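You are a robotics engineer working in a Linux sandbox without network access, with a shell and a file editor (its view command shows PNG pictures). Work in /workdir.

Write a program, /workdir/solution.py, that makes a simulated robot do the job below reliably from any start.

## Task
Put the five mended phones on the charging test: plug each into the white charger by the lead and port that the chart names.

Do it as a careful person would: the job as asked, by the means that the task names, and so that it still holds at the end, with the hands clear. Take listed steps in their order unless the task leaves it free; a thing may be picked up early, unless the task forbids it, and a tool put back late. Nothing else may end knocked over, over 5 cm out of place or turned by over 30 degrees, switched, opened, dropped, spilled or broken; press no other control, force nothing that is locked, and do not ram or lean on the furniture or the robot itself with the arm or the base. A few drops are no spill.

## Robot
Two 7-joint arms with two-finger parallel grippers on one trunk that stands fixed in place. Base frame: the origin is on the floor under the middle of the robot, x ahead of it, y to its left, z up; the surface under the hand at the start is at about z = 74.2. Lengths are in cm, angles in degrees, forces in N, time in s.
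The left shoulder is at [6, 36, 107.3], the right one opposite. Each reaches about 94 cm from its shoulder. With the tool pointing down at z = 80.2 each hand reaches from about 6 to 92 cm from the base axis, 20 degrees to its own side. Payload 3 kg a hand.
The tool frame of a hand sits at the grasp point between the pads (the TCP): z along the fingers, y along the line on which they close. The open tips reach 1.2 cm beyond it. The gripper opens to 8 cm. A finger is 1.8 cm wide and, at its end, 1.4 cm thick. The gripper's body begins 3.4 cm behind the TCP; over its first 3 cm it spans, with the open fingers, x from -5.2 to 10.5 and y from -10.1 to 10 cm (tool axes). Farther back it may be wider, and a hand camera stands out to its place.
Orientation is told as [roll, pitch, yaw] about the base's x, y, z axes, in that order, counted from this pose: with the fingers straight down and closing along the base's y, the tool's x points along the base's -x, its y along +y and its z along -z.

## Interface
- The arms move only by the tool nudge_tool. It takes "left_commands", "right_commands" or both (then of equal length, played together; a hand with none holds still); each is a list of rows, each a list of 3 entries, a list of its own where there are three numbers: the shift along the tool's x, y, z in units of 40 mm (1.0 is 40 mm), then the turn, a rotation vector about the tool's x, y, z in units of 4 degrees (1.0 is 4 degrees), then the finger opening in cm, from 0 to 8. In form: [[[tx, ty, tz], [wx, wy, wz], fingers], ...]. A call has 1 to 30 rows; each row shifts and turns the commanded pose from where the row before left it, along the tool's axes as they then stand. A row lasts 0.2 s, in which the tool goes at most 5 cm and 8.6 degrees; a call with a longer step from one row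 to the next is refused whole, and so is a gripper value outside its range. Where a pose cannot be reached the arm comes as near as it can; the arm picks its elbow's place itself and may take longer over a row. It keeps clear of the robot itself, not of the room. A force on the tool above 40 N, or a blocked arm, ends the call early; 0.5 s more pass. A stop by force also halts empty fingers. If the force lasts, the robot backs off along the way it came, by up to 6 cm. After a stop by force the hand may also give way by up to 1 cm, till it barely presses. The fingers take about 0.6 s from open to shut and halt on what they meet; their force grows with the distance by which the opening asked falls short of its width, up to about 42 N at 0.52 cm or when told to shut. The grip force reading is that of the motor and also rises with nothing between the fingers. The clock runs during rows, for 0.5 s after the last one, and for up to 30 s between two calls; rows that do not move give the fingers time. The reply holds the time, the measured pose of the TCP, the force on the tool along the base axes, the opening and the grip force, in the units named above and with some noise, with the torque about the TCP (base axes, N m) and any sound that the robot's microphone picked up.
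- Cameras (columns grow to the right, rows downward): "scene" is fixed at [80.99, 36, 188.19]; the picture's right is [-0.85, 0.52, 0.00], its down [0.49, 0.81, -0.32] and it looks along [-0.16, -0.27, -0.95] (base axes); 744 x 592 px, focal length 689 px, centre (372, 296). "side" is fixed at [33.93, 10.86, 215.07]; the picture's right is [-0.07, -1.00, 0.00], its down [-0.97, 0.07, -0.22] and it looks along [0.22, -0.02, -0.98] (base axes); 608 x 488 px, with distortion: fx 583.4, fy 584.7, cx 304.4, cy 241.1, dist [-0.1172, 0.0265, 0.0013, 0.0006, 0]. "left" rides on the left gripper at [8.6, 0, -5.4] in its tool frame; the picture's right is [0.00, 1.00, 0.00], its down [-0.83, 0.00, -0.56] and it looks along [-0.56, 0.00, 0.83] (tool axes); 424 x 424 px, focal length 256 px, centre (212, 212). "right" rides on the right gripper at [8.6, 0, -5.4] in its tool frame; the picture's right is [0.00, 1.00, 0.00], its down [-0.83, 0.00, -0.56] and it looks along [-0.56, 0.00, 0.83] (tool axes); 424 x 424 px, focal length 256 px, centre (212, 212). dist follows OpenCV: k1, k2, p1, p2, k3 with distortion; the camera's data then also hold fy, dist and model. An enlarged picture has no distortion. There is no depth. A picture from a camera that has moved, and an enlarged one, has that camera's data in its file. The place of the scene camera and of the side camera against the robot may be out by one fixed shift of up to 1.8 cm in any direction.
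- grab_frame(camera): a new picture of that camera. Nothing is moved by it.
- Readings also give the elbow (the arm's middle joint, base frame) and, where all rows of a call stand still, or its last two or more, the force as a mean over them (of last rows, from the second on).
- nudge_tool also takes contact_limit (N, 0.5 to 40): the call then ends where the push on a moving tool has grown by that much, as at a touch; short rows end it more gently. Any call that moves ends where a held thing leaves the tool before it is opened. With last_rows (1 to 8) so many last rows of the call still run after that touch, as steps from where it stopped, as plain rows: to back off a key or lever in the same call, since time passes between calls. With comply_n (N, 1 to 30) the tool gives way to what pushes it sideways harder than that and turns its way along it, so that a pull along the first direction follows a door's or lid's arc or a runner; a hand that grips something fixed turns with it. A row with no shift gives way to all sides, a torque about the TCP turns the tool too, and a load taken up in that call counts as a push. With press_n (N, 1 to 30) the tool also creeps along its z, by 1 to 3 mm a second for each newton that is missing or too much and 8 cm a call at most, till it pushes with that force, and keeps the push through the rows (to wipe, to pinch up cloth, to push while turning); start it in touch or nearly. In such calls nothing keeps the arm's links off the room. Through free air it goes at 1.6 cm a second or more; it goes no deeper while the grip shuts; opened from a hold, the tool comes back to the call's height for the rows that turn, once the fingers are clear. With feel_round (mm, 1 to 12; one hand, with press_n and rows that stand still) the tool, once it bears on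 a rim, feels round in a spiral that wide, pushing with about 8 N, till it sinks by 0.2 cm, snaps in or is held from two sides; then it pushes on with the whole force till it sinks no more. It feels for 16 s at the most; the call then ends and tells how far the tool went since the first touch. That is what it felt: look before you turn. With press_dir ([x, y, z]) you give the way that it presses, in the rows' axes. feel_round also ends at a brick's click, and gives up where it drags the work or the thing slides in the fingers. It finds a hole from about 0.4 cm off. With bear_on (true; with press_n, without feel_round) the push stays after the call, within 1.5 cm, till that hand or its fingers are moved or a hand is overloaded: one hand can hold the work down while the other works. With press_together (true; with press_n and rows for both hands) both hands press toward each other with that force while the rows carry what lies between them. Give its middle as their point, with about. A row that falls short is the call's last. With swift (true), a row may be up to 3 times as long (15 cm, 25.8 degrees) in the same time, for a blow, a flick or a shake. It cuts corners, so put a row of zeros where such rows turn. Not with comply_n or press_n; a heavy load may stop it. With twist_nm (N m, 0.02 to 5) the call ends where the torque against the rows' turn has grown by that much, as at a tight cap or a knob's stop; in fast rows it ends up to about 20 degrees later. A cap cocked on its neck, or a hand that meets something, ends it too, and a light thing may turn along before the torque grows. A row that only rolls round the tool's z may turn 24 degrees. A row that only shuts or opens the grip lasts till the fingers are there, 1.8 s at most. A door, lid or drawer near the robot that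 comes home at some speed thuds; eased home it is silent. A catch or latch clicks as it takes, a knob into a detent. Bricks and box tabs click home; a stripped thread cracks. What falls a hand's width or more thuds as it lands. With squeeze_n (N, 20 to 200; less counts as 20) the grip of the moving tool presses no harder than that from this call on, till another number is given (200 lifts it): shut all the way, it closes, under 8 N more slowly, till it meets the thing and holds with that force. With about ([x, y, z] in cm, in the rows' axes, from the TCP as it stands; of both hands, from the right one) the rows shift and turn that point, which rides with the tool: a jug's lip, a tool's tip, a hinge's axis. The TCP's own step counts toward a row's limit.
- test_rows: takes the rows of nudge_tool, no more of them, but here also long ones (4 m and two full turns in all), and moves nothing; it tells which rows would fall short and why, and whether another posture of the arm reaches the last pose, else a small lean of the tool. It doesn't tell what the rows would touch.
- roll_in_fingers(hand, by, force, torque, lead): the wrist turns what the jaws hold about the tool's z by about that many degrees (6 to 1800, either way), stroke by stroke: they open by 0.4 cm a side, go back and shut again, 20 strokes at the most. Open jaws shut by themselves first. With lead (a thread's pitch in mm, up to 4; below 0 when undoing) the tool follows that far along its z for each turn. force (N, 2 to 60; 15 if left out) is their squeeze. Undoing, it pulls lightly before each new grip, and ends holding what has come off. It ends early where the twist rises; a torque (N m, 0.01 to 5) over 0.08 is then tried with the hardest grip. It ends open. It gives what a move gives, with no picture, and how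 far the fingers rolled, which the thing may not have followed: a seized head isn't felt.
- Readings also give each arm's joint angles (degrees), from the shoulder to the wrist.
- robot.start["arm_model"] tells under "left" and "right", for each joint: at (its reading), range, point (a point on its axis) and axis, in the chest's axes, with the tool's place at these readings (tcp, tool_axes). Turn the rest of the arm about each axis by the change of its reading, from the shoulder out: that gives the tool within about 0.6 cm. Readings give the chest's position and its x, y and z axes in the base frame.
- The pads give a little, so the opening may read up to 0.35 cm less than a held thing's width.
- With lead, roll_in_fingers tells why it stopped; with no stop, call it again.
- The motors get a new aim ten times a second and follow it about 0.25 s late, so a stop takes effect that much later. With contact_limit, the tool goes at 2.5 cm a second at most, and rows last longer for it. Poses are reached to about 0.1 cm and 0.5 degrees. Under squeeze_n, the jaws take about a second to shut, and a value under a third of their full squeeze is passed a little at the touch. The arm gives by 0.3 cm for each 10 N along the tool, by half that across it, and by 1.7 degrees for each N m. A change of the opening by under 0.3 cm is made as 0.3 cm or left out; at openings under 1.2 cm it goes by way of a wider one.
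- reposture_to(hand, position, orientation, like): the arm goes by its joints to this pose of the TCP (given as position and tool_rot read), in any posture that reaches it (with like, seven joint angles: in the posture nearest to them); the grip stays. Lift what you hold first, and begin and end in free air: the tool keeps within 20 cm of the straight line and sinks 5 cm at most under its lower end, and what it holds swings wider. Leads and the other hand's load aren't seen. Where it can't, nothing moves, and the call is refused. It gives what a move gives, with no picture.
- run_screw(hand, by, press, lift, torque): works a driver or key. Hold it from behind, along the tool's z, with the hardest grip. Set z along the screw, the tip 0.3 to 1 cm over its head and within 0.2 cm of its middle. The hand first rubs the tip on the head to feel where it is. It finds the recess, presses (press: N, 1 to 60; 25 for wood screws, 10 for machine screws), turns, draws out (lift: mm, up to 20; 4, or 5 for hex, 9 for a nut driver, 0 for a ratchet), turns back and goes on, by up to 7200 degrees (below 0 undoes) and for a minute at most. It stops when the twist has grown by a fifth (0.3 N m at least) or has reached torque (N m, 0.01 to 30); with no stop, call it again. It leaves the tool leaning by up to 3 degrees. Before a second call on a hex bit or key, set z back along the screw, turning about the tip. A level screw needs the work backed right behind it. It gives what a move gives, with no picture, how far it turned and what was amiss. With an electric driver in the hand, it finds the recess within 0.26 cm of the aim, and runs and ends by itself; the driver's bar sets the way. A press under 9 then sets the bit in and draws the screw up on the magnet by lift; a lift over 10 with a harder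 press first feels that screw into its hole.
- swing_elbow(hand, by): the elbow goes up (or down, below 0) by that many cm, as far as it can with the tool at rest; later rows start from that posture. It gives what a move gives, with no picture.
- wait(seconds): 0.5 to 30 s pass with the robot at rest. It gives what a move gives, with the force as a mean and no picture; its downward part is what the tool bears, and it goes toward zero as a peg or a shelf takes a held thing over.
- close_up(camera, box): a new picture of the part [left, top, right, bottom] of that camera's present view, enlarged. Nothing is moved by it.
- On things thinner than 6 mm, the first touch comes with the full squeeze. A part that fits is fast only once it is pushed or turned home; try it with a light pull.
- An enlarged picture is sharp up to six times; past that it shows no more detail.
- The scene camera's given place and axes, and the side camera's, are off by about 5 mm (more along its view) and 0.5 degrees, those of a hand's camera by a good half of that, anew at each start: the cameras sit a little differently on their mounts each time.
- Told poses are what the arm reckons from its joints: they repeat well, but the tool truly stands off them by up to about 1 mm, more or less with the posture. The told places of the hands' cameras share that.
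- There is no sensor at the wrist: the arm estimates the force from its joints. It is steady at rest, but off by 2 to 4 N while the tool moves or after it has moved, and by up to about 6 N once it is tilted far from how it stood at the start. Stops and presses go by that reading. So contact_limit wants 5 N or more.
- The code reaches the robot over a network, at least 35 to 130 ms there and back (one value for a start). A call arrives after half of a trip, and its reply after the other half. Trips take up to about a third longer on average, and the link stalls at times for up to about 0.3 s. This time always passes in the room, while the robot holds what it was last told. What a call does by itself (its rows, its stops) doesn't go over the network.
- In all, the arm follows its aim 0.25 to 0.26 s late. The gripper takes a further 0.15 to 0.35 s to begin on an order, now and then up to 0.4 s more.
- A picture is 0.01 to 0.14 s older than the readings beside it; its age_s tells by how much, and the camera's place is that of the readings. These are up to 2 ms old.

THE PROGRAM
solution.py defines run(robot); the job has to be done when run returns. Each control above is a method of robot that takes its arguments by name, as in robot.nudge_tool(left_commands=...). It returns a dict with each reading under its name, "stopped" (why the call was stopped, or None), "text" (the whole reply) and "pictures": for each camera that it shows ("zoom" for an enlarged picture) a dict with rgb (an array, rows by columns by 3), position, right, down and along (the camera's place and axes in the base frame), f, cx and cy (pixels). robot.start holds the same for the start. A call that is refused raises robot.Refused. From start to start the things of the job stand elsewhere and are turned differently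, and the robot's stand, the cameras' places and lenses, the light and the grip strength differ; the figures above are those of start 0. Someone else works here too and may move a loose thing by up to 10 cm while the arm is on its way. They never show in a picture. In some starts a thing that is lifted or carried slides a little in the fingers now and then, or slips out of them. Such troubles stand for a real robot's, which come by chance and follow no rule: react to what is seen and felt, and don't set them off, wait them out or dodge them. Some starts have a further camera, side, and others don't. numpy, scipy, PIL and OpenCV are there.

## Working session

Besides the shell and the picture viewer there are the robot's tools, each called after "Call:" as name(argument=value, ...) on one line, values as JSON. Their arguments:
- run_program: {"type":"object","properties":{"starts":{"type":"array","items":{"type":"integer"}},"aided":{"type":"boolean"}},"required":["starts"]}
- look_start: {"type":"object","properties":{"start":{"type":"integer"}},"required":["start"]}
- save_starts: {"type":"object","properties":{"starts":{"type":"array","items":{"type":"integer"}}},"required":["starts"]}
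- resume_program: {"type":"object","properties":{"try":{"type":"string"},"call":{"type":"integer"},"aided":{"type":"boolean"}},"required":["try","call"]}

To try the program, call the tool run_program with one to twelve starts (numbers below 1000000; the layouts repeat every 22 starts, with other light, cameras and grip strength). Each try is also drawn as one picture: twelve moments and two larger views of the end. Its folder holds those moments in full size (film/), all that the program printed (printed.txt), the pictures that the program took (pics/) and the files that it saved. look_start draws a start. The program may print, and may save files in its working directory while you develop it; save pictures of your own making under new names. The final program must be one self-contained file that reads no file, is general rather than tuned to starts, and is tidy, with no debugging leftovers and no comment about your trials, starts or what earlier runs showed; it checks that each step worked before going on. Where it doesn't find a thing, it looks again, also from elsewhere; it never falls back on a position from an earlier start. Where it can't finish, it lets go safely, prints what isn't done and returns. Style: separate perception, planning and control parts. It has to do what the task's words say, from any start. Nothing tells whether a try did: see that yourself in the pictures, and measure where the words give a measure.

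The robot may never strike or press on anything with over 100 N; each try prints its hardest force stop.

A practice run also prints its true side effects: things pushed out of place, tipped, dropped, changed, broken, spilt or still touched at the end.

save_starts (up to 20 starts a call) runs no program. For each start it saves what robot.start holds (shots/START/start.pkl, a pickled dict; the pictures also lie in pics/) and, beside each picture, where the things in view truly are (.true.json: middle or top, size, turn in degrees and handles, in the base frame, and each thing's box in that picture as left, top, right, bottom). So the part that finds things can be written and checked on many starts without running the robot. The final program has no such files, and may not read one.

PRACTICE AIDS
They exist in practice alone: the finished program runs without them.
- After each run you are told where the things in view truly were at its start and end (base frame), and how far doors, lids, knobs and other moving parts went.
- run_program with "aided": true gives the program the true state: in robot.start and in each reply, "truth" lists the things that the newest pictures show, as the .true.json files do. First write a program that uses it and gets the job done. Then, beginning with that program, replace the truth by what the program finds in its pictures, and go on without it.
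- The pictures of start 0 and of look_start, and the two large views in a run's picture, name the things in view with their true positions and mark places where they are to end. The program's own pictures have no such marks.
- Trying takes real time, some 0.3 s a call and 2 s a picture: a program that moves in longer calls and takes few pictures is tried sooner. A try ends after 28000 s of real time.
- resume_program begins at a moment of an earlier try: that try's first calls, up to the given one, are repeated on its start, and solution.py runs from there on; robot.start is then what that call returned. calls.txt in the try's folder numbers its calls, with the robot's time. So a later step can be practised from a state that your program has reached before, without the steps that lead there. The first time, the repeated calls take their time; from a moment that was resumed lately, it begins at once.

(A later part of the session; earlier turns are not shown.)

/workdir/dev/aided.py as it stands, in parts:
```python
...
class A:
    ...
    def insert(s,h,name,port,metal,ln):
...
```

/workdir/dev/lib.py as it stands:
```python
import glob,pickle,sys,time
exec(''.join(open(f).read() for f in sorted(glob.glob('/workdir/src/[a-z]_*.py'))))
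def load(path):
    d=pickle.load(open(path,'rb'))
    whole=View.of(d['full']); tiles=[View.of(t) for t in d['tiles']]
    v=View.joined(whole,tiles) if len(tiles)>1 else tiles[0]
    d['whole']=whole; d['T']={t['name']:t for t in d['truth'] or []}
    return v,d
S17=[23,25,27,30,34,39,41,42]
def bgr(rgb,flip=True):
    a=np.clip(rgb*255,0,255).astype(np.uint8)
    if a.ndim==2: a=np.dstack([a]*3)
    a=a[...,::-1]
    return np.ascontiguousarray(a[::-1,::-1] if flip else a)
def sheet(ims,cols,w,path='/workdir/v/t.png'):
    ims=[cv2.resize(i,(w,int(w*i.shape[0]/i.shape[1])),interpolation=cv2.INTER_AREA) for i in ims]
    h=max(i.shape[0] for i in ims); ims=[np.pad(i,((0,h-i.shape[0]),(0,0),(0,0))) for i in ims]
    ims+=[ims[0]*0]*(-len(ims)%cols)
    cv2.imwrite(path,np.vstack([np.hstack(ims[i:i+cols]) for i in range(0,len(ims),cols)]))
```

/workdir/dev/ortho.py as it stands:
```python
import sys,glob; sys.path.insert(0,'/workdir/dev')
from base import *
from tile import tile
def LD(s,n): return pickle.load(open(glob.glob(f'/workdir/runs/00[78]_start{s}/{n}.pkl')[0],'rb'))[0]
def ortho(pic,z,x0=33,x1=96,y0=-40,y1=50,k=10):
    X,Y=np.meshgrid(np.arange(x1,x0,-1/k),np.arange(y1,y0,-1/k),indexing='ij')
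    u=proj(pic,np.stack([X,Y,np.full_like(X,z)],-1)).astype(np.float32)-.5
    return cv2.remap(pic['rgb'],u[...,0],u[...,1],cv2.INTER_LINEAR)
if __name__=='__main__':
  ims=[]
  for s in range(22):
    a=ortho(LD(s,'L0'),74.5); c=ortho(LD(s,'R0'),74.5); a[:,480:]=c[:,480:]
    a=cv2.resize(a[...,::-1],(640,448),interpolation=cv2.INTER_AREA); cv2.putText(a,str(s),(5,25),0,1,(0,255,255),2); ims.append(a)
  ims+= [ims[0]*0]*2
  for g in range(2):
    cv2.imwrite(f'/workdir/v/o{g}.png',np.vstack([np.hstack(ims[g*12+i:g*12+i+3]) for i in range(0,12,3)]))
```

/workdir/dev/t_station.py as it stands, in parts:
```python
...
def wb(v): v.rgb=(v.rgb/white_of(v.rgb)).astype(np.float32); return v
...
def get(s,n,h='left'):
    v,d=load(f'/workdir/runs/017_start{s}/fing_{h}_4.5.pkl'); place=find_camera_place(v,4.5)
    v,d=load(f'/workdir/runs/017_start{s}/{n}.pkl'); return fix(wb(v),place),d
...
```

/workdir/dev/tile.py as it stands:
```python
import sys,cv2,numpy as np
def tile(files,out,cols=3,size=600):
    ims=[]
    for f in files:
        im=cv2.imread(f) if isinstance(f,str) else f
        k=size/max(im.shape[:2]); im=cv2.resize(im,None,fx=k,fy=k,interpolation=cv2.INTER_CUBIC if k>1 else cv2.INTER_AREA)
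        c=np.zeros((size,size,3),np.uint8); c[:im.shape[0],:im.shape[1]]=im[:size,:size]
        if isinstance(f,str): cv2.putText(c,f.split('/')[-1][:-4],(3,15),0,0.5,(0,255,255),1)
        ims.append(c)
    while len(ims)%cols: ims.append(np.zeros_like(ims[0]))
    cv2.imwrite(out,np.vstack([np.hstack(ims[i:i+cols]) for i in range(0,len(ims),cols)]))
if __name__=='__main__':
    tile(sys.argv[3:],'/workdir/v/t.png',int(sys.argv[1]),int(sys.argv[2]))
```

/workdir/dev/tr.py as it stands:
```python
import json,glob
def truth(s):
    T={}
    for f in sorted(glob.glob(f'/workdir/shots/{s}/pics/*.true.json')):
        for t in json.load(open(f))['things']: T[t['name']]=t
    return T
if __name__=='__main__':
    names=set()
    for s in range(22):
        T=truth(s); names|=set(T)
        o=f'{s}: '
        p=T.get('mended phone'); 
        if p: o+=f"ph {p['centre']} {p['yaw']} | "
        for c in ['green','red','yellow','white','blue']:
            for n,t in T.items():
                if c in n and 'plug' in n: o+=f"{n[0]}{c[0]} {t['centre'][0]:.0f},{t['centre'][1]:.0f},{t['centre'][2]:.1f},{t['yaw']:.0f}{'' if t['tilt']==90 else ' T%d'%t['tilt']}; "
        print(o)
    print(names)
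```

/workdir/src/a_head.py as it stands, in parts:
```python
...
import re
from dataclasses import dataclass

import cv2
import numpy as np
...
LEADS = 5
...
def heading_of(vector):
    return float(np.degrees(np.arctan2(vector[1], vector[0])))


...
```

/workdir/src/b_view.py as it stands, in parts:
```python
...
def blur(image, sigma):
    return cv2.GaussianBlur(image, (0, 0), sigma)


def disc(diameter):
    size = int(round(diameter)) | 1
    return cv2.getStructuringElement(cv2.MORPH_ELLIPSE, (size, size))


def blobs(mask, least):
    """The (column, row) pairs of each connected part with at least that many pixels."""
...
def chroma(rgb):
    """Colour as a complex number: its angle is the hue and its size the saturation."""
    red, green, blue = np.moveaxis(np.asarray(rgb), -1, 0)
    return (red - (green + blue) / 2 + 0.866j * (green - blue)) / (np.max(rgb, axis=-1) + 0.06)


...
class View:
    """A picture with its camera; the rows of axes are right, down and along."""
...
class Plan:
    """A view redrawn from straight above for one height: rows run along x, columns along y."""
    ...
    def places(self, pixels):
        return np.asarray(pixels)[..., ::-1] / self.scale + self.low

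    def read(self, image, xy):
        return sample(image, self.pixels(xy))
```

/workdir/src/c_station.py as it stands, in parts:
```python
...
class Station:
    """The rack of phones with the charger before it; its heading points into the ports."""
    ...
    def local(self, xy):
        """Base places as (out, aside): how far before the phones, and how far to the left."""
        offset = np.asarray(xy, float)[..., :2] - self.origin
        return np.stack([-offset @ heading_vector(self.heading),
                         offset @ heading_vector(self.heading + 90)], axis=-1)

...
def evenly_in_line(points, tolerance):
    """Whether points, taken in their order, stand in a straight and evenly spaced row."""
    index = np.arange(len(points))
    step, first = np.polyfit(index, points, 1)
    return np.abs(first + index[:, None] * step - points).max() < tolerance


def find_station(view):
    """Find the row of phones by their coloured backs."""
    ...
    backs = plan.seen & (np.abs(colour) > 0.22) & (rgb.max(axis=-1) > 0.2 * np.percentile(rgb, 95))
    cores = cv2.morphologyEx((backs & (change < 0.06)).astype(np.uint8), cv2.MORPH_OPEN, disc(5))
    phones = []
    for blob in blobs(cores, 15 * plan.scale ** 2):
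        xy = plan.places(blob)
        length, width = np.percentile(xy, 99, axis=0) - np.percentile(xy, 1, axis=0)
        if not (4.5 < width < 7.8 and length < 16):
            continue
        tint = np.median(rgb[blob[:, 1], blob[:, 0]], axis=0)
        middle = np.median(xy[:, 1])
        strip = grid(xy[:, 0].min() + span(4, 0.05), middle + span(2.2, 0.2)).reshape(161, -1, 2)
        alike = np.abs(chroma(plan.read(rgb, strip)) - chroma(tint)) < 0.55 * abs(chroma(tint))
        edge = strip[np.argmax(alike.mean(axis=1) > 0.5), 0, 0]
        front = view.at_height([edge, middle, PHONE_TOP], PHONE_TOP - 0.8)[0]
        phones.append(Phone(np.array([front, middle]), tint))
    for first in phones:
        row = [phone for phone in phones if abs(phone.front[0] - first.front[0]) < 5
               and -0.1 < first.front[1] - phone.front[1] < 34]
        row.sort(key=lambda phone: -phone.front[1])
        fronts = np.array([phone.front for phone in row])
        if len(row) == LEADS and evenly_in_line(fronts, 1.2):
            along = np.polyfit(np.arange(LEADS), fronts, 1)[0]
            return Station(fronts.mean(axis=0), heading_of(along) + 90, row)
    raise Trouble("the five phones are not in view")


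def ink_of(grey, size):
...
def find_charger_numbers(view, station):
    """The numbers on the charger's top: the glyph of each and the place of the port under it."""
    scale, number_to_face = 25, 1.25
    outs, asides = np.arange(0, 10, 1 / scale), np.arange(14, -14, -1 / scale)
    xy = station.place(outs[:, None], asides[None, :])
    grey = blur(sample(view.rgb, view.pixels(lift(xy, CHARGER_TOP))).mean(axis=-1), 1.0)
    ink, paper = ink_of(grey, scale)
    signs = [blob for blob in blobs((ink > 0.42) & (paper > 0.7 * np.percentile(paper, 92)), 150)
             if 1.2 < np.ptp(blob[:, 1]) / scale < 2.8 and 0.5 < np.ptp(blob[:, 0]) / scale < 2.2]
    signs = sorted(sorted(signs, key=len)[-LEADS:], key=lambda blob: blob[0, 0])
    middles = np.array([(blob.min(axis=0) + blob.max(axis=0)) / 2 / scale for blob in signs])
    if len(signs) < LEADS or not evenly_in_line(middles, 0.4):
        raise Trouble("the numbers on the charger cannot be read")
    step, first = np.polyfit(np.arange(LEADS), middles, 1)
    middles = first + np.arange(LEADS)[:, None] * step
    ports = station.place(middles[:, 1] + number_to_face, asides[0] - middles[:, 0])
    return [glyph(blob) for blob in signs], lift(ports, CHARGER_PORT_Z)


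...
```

View /workdir/v/t.png

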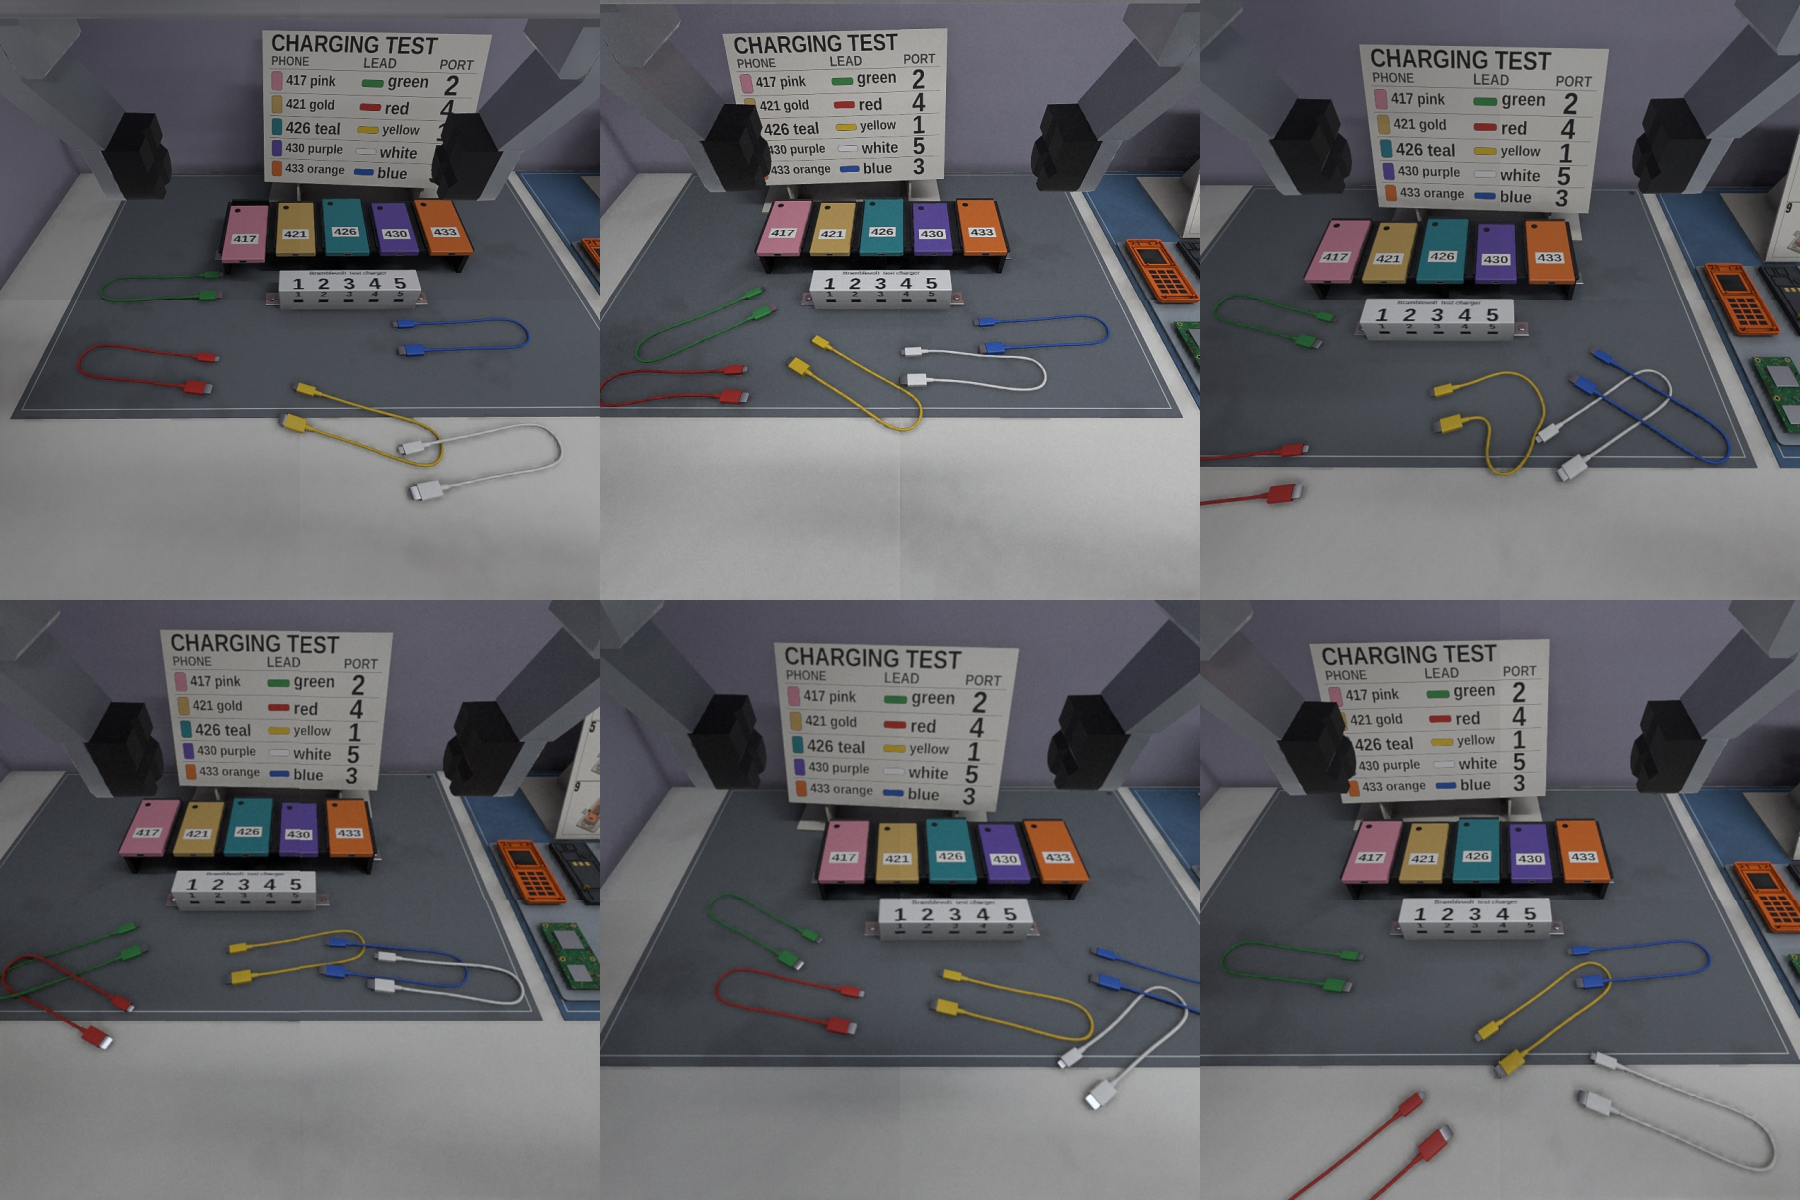

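```bash
cd /workdir/dev; cat > t2.py <<'E'
from t_station import *
ims=[]
for s in [23,27,30,39,41,42]:
    view,d=get(s,'station')
    plan = Plan(view, PHONE_TOP, view.position[:2] + (-5, -45), view.position[:2] + (65, 45), 8)
    rgb = blur(plan.rgb, 0.8)
    colour = chroma(rgb)
    change = sum(np.abs(slope) for slope in np.gradient(colour))
    backs = plan.seen & (np.abs(colour) > 0.22) & (rgb.max(axis=-1) > 0.2 * np.percentile(rgb, 95))
    cores = cv2.morphologyEx((backs & (change < 0.06)).astype(np.uint8), cv2.MORPH_OPEN, disc(5))
    a=rgb.copy(); a[cores>0]=a[cores>0]*.5+.5
    ims.append(bgr(a))
    for blob in blobs(cores, 15 * plan.scale ** 2):
        xy = plan.places(blob)
        print(s,xy.mean(0).round(1),(np.percentile(xy, 99, axis=0) - np.percentile(xy, 1, axis=0)).round(1))
sheet(ims,3,600)
E
python t2.py
```

```text
23 [86.1 14. ] [13.   6.1]
23 [ 87.3 -16.1] [13.1  5.9]
23 [87.  -8.7] [12.4  5.5]
23 [87.5 -1.2] [13.4  6. ]
23 [87.1  6.4] [12.6  5.6]
23 [ 93.  -36.5] [18.1  5.2]
27 [ 74.8 -29.7] [6.2 4.9]
27 [81.9  1.4] [3.4 5.4]
27 [87.2  8.9] [13.2  6. ]
27 [86.8 16.5] [12.4  5.8]
27 [87.1 -6.1] [13.   5.9]
27 [87. 24.] [12.6  6.1]
27 [ 91.8 -30.7] [17.9 12.6]
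27 [89.3  1.4] [6.2 5.4]
30 [ 74.  -25.3] [11.5  5. ]
30 [82.4 21.6] [12.6  5.8]
30 [82.7 -1.2] [12.9  5.9]
30 [77.4  6.4] [3.4 5.4]
30 [82.9 14. ] [13.4  6.1]
30 [82.7 29.1] [12.9  6.1]
30 [ 89.  -26.9] [18.2 16.5]
30 [84.9  6.4] [6.4 5.5]
39 [ 78.3 -25.1] [11.2  4.9]
39 [87.7 -1.1] [13.1  6. ]
39 [82.4  6.5] [3.5 5.4]
39 [87.9 14.1] [13.5  6.1]
39 [87.4 21.6] [12.8  5.8]
39 [87.6 29.2] [13.1  6.4]
39 [ 89.6 -26.1] [11.   9.5]
39 [89.9  6.5] [6.6 5.4]
41 [ 82.2 -15.8] [12.8  5.9]
41 [77.  -8.4] [3.5 5.6]
41 [82.3 -0.9] [13.2  6. ]
41 [81.9  6.7] [12.5  5.6]
41 [82.2 14.2] [12.9  6.1]
41 [ 89.3 -36. ] [17.8  5.8]
41 [84.3 -8.5] [6.5 5.5]
42 [ 73.9 -29.6] [11.2  4.9]
42 [76.9  1.2] [3.2 5.5]
42 [82.3  8.8] [13.1  6.1]
42 [81.9 16.2] [12.5  5.6]
42 [82.1 23.8] [12.8  6.2]
42 [82.2 -6.3] [12.9  5.9]
42 [ 88.3 -30.7] [17.8 12.4]
42 [84.4  1.2] [6.2 5.5]
```

View /workdir/v/t.png

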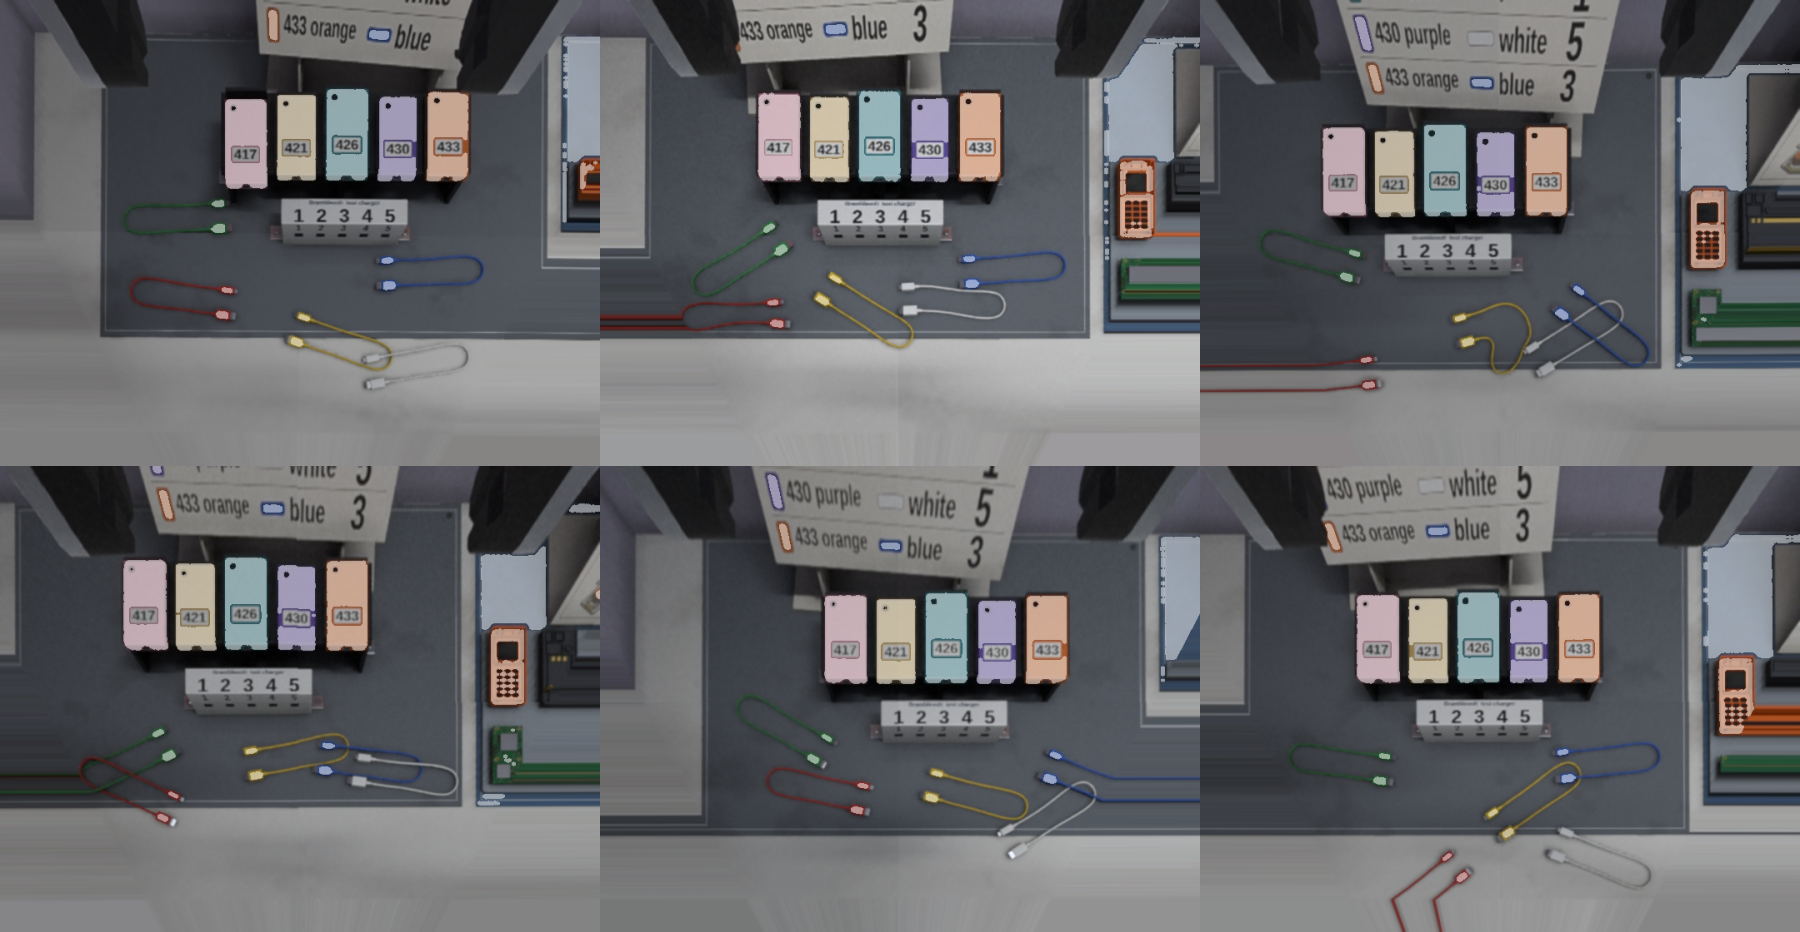

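```bash
cd /workdir/dev; cat > t2.py <<'E'
from t_station import *
for s in [23,27,30]:
  for n in ['fing_left_2.4','station','charger','chart','survey']:
    view,d=get(s,n)
    print(s,n,[(k,t['centre'],t.get('yaw')) for k,t in d['T'].items() if 'phone' in k or 'yellow' in k])
E
python t2.py; ls ../runs/017_start23; cat ../runs/017_start23/printed.txt | tail -20; ls ../runs/017_start23/film; python - <<'E'
import sys; sys.path.insert(0,'/workdir/dev')
from tr import truth
T=truth(1)
for k,t in T.items(): print(k,{a:b for a,b in t.items() if a not in('name','box')})
E
```

```text
23 fing_left_2.4 [('yellow lead', [57.4, -3.5, 74.3], None), ('large yellow plug', [58.5, 7.0, 74.5], -18.0), ('oval yellow plug', [62.7, 5.6, 74.5], -18.0)]
23 station [('yellow lead', [57.4, -3.5, 74.3], None), ('large yellow plug', [58.5, 7.0, 74.5], -18.0), ('oval yellow plug', [62.7, 5.6, 74.5], -18.0)]
23 charger [('yellow lead', [57.4, -3.5, 74.3], None), ('large yellow plug', [58.5, 7.0, 74.5], -18.0), ('oval yellow plug', [62.7, 5.6, 74.5], -18.0), ('mended phone', [87.2, 6.6, 80.0], -90.0)]
23 chart [('yellow lead', [57.4, -3.5, 74.3], None), ('large yellow plug', [58.5, 7.0, 74.5], -18.0), ('oval yellow plug', [62.7, 5.6, 74.5], -18.0), ('mended phone', [87.2, 6.6, 80.0], -90.0)]
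23 survey [('yellow lead', [57.4, -3.5, 74.3], None), ('large yellow plug', [58.5, 7.0, 74.5], -18.0), ('oval yellow plug', [62.7, 5.6, 74.5], -18.0)]
27 fing_left_2.4 [('yellow lead', [62.4, 10.0, 74.4], None), ('large yellow plug', [66.0, 19.8, 74.6], -32.0), ('oval yellow plug', [69.7, 17.4, 74.5], -32.0)]
27 station [('yellow lead', [62.4, 10.0, 74.4], None), ('large yellow plug', [66.0, 19.8, 74.6], -32.0), ('oval yellow plug', [69.7, 17.4, 74.5], -32.0)]
27 charger [('yellow lead', [62.4, 10.0, 74.4], None), ('large yellow plug', [66.0, 19.8, 74.6], -32.0), ('oval yellow plug', [69.7, 17.4, 74.5], -32.0), ('mended phone', [87.0, 1.4, 80.1], -90.0)]
27 chart [('yellow lead', [62.4, 10.0, 74.4], None), ('large yellow plug', [66.0, 19.8, 74.6], -32.0), ('oval yellow plug', [69.7, 17.4, 74.5], -32.0), ('mended phone', [87.0, 1.4, 80.1], -90.0)]
27 survey [('yellow lead', [62.4, 10.0, 74.4], None), ('large yellow plug', [66.0, 19.8, 74.6], -32.0), ('oval yellow plug', [69.7, 17.4, 74.5], -32.0)]
30 fing_left_2.4 [('yellow lead', [59.9, 4.9, 74.5], None), ('large yellow plug', [58.8, 11.9, 74.6], 16.0), ('oval yellow plug', [63.0, 13.1, 74.5], 16.0)]
30 station [('yellow lead', [59.9, 4.9, 74.5], None), ('large yellow plug', [58.8, 11.9, 74.6], 16.0), ('oval yellow plug', [63.0, 13.1, 74.5], 16.0)]
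30 charger [('yellow lead', [59.9, 4.9, 74.5], None), ('large yellow plug', [58.8, 11.9, 74.6], 16.0), ('oval yellow plug', [63.0, 13.1, 74.5], 16.0), ('mended phone', [82.0, 6.4, 80.1], -90.0)]
30 chart [('yellow lead', [59.9, 4.9, 74.5], None), ('large yellow plug', [58.8, 11.9, 74.6], 16.0), ('oval yellow plug', [63.0, 13.1, 74.5], 16.0), ('mended phone', [82.0, 6.4, 80.1], -90.0)]
30 survey [('yellow lead', [59.9, 4.9, 74.5], None), ('large yellow plug', [58.8, 11.9, 74.6], 16.0), ('oval yellow plug', [63.0, 13.1, 74.5], 16.0)]
calls.txt
charger.pkl
chart.pkl
film
film.png
fing_left_2.4.pkl
fing_left_4.5.pkl
fing_right_2.4.pkl
fing_right_4.5.pkl
pics
printed.txt
solution.py
station.pkl
survey.pkl
[53.04, 8.12, 111.83] [18.5, 10.7, 9.2, 95.8, 8.3, 92.8, 26.6]
00_0s.png
01_0s.png
02_5s.png
03_5s.png
04_5s.png
05_10s.png
06_10s.png
07_18s.png
08_18s.png
09_18s.png
10_19s.png
11_19s.png
green lead {'centre': [79.9, 29.8, 74.4], 'corners': [[82.3, 21.9, 74.5], [81.1, 36.2, 74.4], [78.0, 36.0, 74.4], [77.9, 21.9, 74.6]], 'top_z': 74.6}
large green plug {'centre': [78.0, 19.5, 74.6], 'size': [1.6, 0.8, 3.3], 'yaw': -178.0, 'tilt': 90, 'foot_top_z': [74.2, 75.0]}
oval green plug {'centre': [82.4, 19.6, 74.5], 'size': [1.2, 0.7, 2.8], 'yaw': -178.0, 'tilt': 90, 'foot_top_z': [74.2, 74.9]}
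red lead {'centre': [66.5, 28.6, 74.4], 'corners': [[68.8, 34.7, 74.4], [65.7, 35.0, 74.4], [63.2, 21.2, 74.6], [67.5, 20.3, 74.5]], 'top_z': 74.6}
large red plug {'centre': [62.8, 18.7, 74.6], 'size': [1.6, 0.8, 3.3], 'yaw': 172.0, 'tilt': 90, 'foot_top_z': [74.2, 75.0]}
small red plug {'centre': [67.2, 18.2, 74.5], 'size': [1.2, 0.7, 2.7], 'yaw': 172.0, 'tilt': 90, 'foot_top_z': [74.2, 74.9]}
yellow lead {'centre': [57.4, -3.5, 74.3], 'corners': [[62.0, 3.4, 74.5], [57.7, 4.6, 74.5], [53.9, -8.9, 74.2], [56.8, -10.0, 74.2]], 'top_z': 74.5}
large yellow plug {'centre': [58.5, 7.0, 74.5], 'size': [1.6, 0.8, 3.3], 'yaw': -18.0, 'tilt': 91, 'foot_top_z': [74.0, 75.1]}
oval yellow plug {'centre': [62.7, 5.6, 74.5], 'size': [1.2, 0.7, 2.8], 'yaw': -18.0, 'tilt': 90, 'foot_top_z': [74.2, 74.9]}
white lead {'centre': [55.1, -16.8, 74.3], 'corners': [[57.7, -22.9, 74.2], [55.9, -8.6, 74.6], [51.5, -9.6, 74.4], [54.6, -23.3, 74.2]], 'top_z': 74.6}
large white plug {'centre': [51.1, -7.2, 74.4], 'size': [1.6, 0.8, 3.3], 'yaw': 10.0, 'tilt': 90, 'foot_top_z': [74.0, 74.8]}
small white plug {'centre': [55.5, -6.5, 74.4], 'size': [1.2, 0.7, 2.7], 'yaw': 11.0, 'tilt': 86, 'foot_top_z': [74.0, 74.8]}
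blue lead {'centre': [70.9, -19.0, 74.4], 'corners': [[72.7, -25.4, 74.4], [72.7, -10.9, 74.5], [68.3, -11.4, 74.6], [69.6, -25.4, 74.4]], 'top_z': 74.6}
large blue plug {'centre': [68.2, -8.9, 74.6], 'size': [1.6, 0.8, 3.3], 'yaw': 3.0, 'tilt': 90, 'foot_top_z': [74.2, 75.0]}
oval blue plug {'centre': [72.6, -8.7, 74.5], 'size': [1.2, 0.7, 2.8], 'yaw': 3.0, 'tilt': 90, 'foot_top_z': [74.2, 74.9]}
main board {'centre': [67.5, -44.3, 75.6], 'size': [5.0, 9.7, 0.4], 'yaw': -90.0, 'tilt': 0, 'foot_top_z': [75.4, 75.8]}
```

```bash
cd /workdir/dev; cat > t2.py <<'E'
from t_station import *
ims=[cv2.imread(f'/workdir/runs/017_start23/film/{n}.png') for n in ['00_0s','11_19s']]
ims.append(cv2.imread(glob.glob('/workdir/shots/1/pics/*scene.png')[0]))
print([i.shape for i in ims])
sheet(ims,3,660)
E
python t2.py; cat ../runs/017_start23/calls.txt | head -60
```

```text
[(400, 640, 3), (400, 640, 3), (592, 744, 3)]
1 2.0 s nudge_tool
2 3.2 s nudge_tool
3 3.3 s grab_frame
4 3.4 s close_up
5 3.4 s grab_frame
6 3.5 s close_up
7 5.1 s nudge_tool
8 5.2 s grab_frame
9 5.3 s close_up
10 5.4 s grab_frame
11 5.5 s close_up
12 6.9 s nudge_tool
13 9.9 s nudge_tool
14 10.0 s grab_frame
15 10.1 s close_up
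16 10.1 s close_up
17 10.2 s close_up
18 10.3 s close_up
19 12.7 s nudge_tool
20 12.7 s grab_frame
21 12.8 s close_up
22 12.9 s close_up
23 13.0 s close_up
24 13.1 s close_up
25 14.7 s nudge_tool
26 14.8 s grab_frame
27 14.9 s close_up
28 14.9 s close_up
29 15.0 s close_up
30 15.1 s close_up
31 18.1 s nudge_tool
32 18.1 s grab_frame
33 18.2 s close_up
34 18.3 s close_up
35 18.4 s close_up
36 18.5 s close_up
37 18.6 s close_up
38 18.7 s close_up
39 18.8 s close_up
40 18.9 s close_up
41 19.0 s close_up
```

View /workdir/v/t.png

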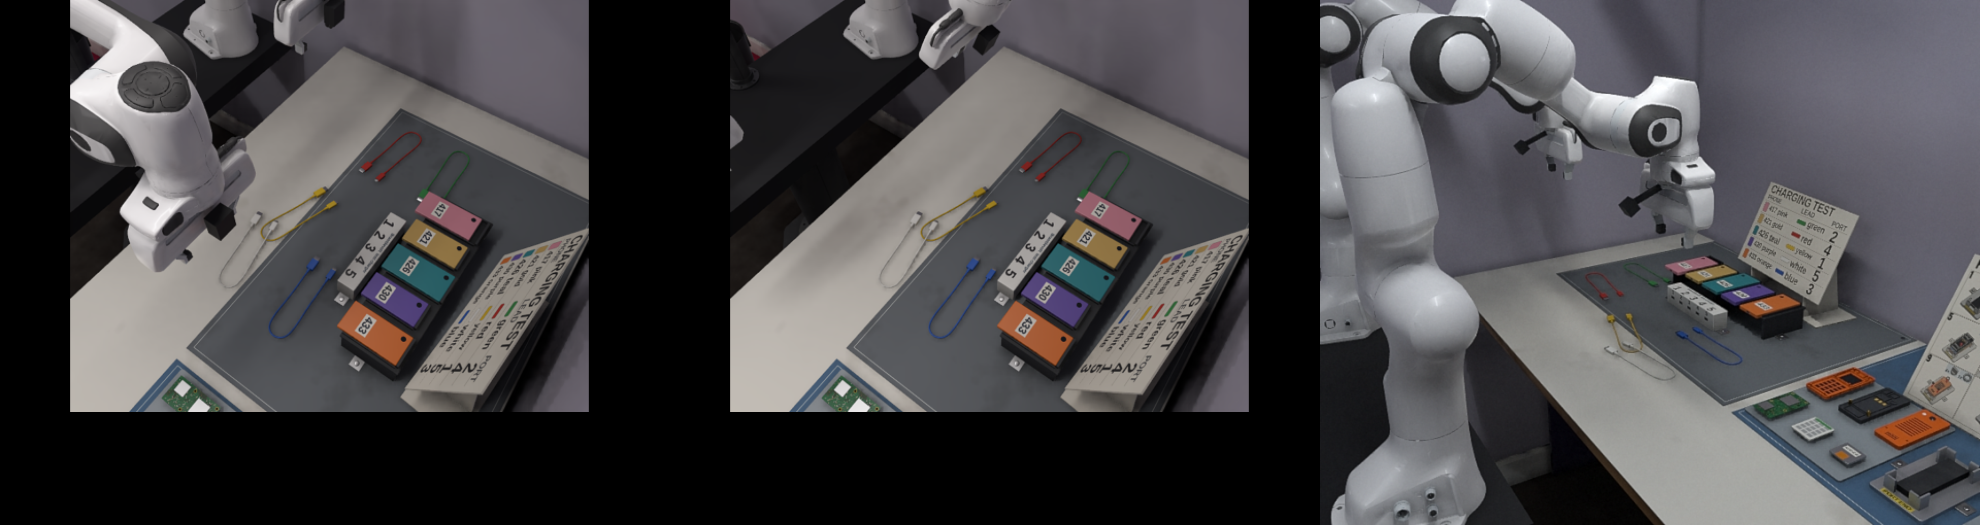

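```bash
cd /workdir; python - <<'E'
p='src/c_station.py'; s=open(p).read()
s=s.replace("""    cores = cv2.morphologyEx((backs & (change < 0.06)).astype(np.uint8), cv2.MORPH_OPEN, disc(5))
""","""    cores = cv2.morphologyEx((backs & (change < 0.07)).astype(np.uint8), cv2.MORPH_OPEN, disc(15))
    cores = cv2.morphologyEx(cores, cv2.MORPH_CLOSE, np.ones((37, 1), np.uint8))
""")
s=s.replace("""        tint = np.median(rgb[blob[:, 1], blob[:, 0]], axis=0)
""","""        painted = blob[backs[blob[:, 1], blob[:, 0]]]
        tint = np.median(rgb[painted[:, 1], painted[:, 0]], axis=0)
""")
s=s.replace("""        fronts = np.array([phone.front for phone in row])
        if len(row) == LEADS and evenly_in_line(fronts, 1.2):
            along = np.polyfit(np.arange(LEADS), fronts, 1)[0]
            return Station(fronts.mean(axis=0), heading_of(along) + 90, row)
""","""        fronts = np.array([phone.front for phone in row])
        if len(row) == LEADS and evenly_in_line(fronts[:, 1:], 1.0):
            slopes = [(a[0] - b[0]) / (a[1] - b[1]) for a, b in combinations(fronts, 2)]
            slope, middle = np.median(slopes), fronts[:, 1].mean()
            origin = [np.median(fronts[:, 0] - slope * (fronts[:, 1] - middle)), middle]
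            return Station(np.array(origin), -np.degrees(np.arctan(slope)), row)
""")
s=s.replace("number_to_face = 25, 1.25","number_to_face = 25, 1.45")
open(p,'w').write(s)
p='src/a_head.py'; s=open(p).read()
s=s.replace("from dataclasses import dataclass\n","from dataclasses import dataclass\nfrom itertools import combinations\n")
open(p,'w').write(s)
E
cd dev; python t_station.py | grep -v '^[0-9]'; cat > t2.py <<'E'
from t_station import *
from ortho import LD
for s in range(22):
    for n in ['L0','R0','L1','R1']:
        v=wb(View.of(LD(s,n)))
        try:
            st=find_station(v); print(s,n,st.origin.round(1),round(st.heading,1),st.local([p.front for p in st.phones]).round(1).T.tolist()); break
        except Trouble as e: pass
    else: print(s,'none')
E
python t2.py
```

```text
   [80.96 -1.25] -0.4 [[79.7, 13.9], [81.0, 6.4], [81.0, -1.2], [80.9, -8.9], [80.9, -16.4]]
   [[75.7, 6.15], [75.69, 2.5], [75.67, -1.15], [75.65, -4.81], [75.63, -8.46]]
   [2 4 1 5 3] [0.99 1.   0.99 0.97 0.97] [0.58 0.06 0.41 0.4  0.57]
   [0 1 2 3 4] [0.01 0.01 0.01 0.   0.01] [0.34 0.26 0.48 0.49 0.24] [(np.float32(0.43), 130), (np.float32(0.63), 1), (np.float32(0.63), 48), (np.float32(0.02), -141), (np.float32(0.57), -137)]
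   [66.02 -0.89] -0.2 [[66.1, 14.3], [66.0, 6.6], [66.0, -1.0], [66.0, -8.5], [66.0, -15.9]]
   [[60.41, 6.3], [60.39, 2.66], [60.38, -0.98], [60.37, -4.63], [60.36, -8.27]]
   [2 4 1 5 3] [1.   0.99 0.99 0.98 0.99] [0.53 0.06 0.37 0.41 0.58]
   [0 1 2 3 4] [0.02 0.02 0.02 0.01 0.02] [0.35 0.27 0.47 0.48 0.25] [(np.float32(0.42), 131), (np.float32(0.62), 1), (np.float32(0.63), 49), (np.float32(0.04), -140), (np.float32(0.57), -137)]
   [80.7   8.83] 0.1 [[80.7, 24.0], [80.7, 16.3], [80.8, 8.8], [80.7, 1.2], [80.7, -6.2]]
   [[75.44, 16.32], [75.44, 12.69], [75.44, 9.05], [75.44, 5.42], [75.43, 1.78]]
   [2 4 1 5 3] [0.94 0.99 0.98 0.98 0.98] [ 0.54 -0.02  0.42  0.43  0.52]
   [0 1 2 3 4] [0.01 0.02 0.02 0.01 0.01] [0.33 0.27 0.49 0.48 0.26] [(np.float32(0.42), 130), (np.float32(0.62), 1), (np.float32(0.63), 48), (np.float32(0.01), -142), (np.float32(0.57), -138)]
   [76.23 13.95] 0.2 [[76.2, 29.1], [76.2, 21.5], [76.2, 14.0], [76.2, 6.4], [76.3, -1.3]]
   [[70.58, 21.4], [70.59, 17.76], [70.6, 14.12], [70.61, 10.49], [70.62, 6.85]]
   [2 4 1 5 3] [0.96 0.99 0.99 0.99 0.98] [0.55 0.04 0.43 0.39 0.57]
   [0 1 2 3 4] [0.02 0.03 0.02 0.01 0.02] [0.34 0.28 0.47 0.48 0.24] [(np.float32(0.42), 132), (np.float32(0.6), 1), (np.float32(0.62), 49), (np.float32(0.03), -137), (np.float32(0.57), -137)]
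   [71.3  -1.14] 0.1 [[71.3, 14.1], [71.3, 6.5], [71.3, -1.2], [71.3, -8.8], [71.4, -16.3]]
   [[65.64, 6.24], [65.64, 2.59], [65.63, -1.06], [65.63, -4.71], [65.63, -8.36]]
   [2 4 1 5 3] [0.97 0.97 0.97 0.88 0.96] [0.55 0.01 0.31 0.43 0.49]
   [0 1 2 3 4] [0.02 0.02 0.02 0.01 0.02] [0.34 0.27 0.47 0.48 0.24] [(np.float32(0.42), 132), (np.float32(0.61), 1), (np.float32(0.61), 49), (np.float32(0.04), -142), (np.float32(0.57), -137)]
   [81.19 13.99] -0.0 [[81.1, 29.2], [81.2, 21.5], [81.3, 14.0], [81.2, 6.4], [81.1, -1.2]]
   [[75.76, 21.45], [75.78, 17.81], [75.8, 14.16], [75.82, 10.52], [75.84, 6.88]]
   [2 4 1 5 3] [0.97 0.97 0.97 0.93 0.98] [0.57 0.04 0.32 0.38 0.59]
   [0 1 2 3 4] [0.01 0.01 0.02 0.   0.01] [0.35 0.27 0.48 0.49 0.25] [(np.float32(0.43), 130), (np.float32(0.63), 2), (np.float32(0.63), 48), (np.float32(0.02), -142), (np.float32(0.57), -137)]
   [75.75 -0.99] 0.0 [[75.7, 14.1], [75.8, 6.6], [75.8, -1.0], [75.7, -8.6], [75.8, -16.0]]
   [[70.49, 6.35], [70.49, 2.71], [70.5, -0.94], [70.5, -4.58], [70.5, -8.23]]
   [2 4 1 5 3] [0.99 0.96 0.99 0.97 0.98] [0.54 0.06 0.31 0.43 0.54]
   [0 1 2 3 4] [0.02 0.03 0.03 0.02 0.04] [0.35 0.28 0.47 0.48 0.24] [(np.float32(0.42), 131), (np.float32(0.6), 1), (np.float32(0.61), 49), (np.float32(0.03), -144), (np.float32(0.56), -137)]
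   [75.73  8.7 ] 0.1 [[75.7, 23.8], [75.7, 16.3], [75.8, 8.8], [75.8, 1.1], [75.8, -6.4]]
   [[70.48, 16.13], [70.5, 12.49], [70.51, 8.84], [70.52, 5.2], [70.54, 1.55]]
   [2 4 1 5 3] [0.99 0.98 0.99 0.98 0.97] [0.58 0.04 0.36 0.43 0.49]
   [0 1 2 3 4] [0.01 0.01 0.02 0.01 0.03] [0.35 0.27 0.48 0.48 0.24] [(np.float32(0.42), 130), (np.float32(0.61), 1), (np.float32(0.62), 49), (np.float32(0.03), -139), (np.float32(0.56), -137)]
0 L1 [76.3  9.8] -0.0 [[-0.1, 0.0, 0.0, 0.0, -0.1], [14.8, 7.2, 0.6, -7.5, -15.1]]
1 none
2 L1 [76.5  9.4] 0.2 [[-0.0, 0.0, -0.0, 0.0, -0.1], [14.9, 7.3, 0.4, -7.5, -15.2]]
3 R0 [65.4 -1.3] -0.1 [[0.0, -0.0, 0.0, 0.1, -0.0], [14.8, 7.7, 0.0, -7.5, -15.0]]
4 L0 [66.   8.7] -0.4 [[0.0, -0.0, 0.0, 0.3, -0.3], [15.2, 7.4, 0.0, -7.5, -15.2]]
5 none
6 none
7 R1 [76.3 -1.2] -0.2 [[-0.0, 0.1, 0.0, 0.0, -0.0], [15.6, 7.6, -0.2, -7.7, -15.3]]
8 L1 [76.1 14.1] 0.5 [[-0.0, 0.0, -0.0, 0.0, -0.0], [15.1, 7.5, -0.3, -6.8, -15.4]]
9 L0 [71.1 -1. ] -0.0 [[-0.1, 0.0, 0.0, 0.0, -2.7], [15.0, 7.5, 0.1, -7.9, -14.8]]
10 L0 [71.5 -1.2] -0.0 [[-0.0, 0.0, 0.0, 0.0, -2.8], [15.2, 7.5, 0.1, -8.0, -14.8]]
11 R1 [76.3 -1.3] -0.0 [[-0.1, 0.0, 0.0, 0.0, -0.1], [15.0, 7.6, -0.2, -7.4, -15.0]]
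12 L0 [71.4 -0.4] 0.2 [[0.0, 0.0, -0.0, -0.0, 0.1], [14.9, 7.3, -0.1, -8.0, -14.2]]
13 R1 [76.  -1.5] -0.2 [[-0.0, 0.0, 0.0, 0.0, -0.0], [15.1, 7.6, -0.2, -7.5, -14.9]]
14 L0 [71.1  4.3] 0.2 [[-0.0, 0.0, 0.0, 0.1, -0.0], [15.0, 7.4, 0.5, -7.6, -15.3]]
15 none
16 none
17 none
18 L0 [71.2  4.2] 0.3 [[-0.0, 0.0, 0.0, 0.0, -0.0], [15.1, 7.4, 0.6, -7.7, -15.3]]
19 R1 [76.4 -1.5] -0.0 [[-0.0, -0.0, 0.0, 0.0, -0.1], [15.1, 7.5, -0.3, -7.3, -15.0]]
20 L1 [76.1  9.1] -0.1 [[-0.0, -0.0, 0.0, 0.0, -0.1], [15.2, 7.5, 0.2, -7.6, -15.3]]
21 R1 [76.5 -1.2] -0.6 [[-0.0, 0.0, -0.0, 0.1, -0.0], [15.3, 7.7, -0.2, -7.7, -15.2]]
```

```bash
cd /workdir/dev; cat > t2.py <<'E'
from t_station import *
ims=[]
for s in [23,25,42,34]:
    v,d=get(s,'survey')
    plan=Plan(v,74.7,(25,-35),(85,45),12)
    a=plan.rgb*plan.seen[...,None]
    ims.append(bgr(a/np.percentile(a,99)))
sheet(ims,2,960)
E
python t2.py
```

```text
(no output)
```

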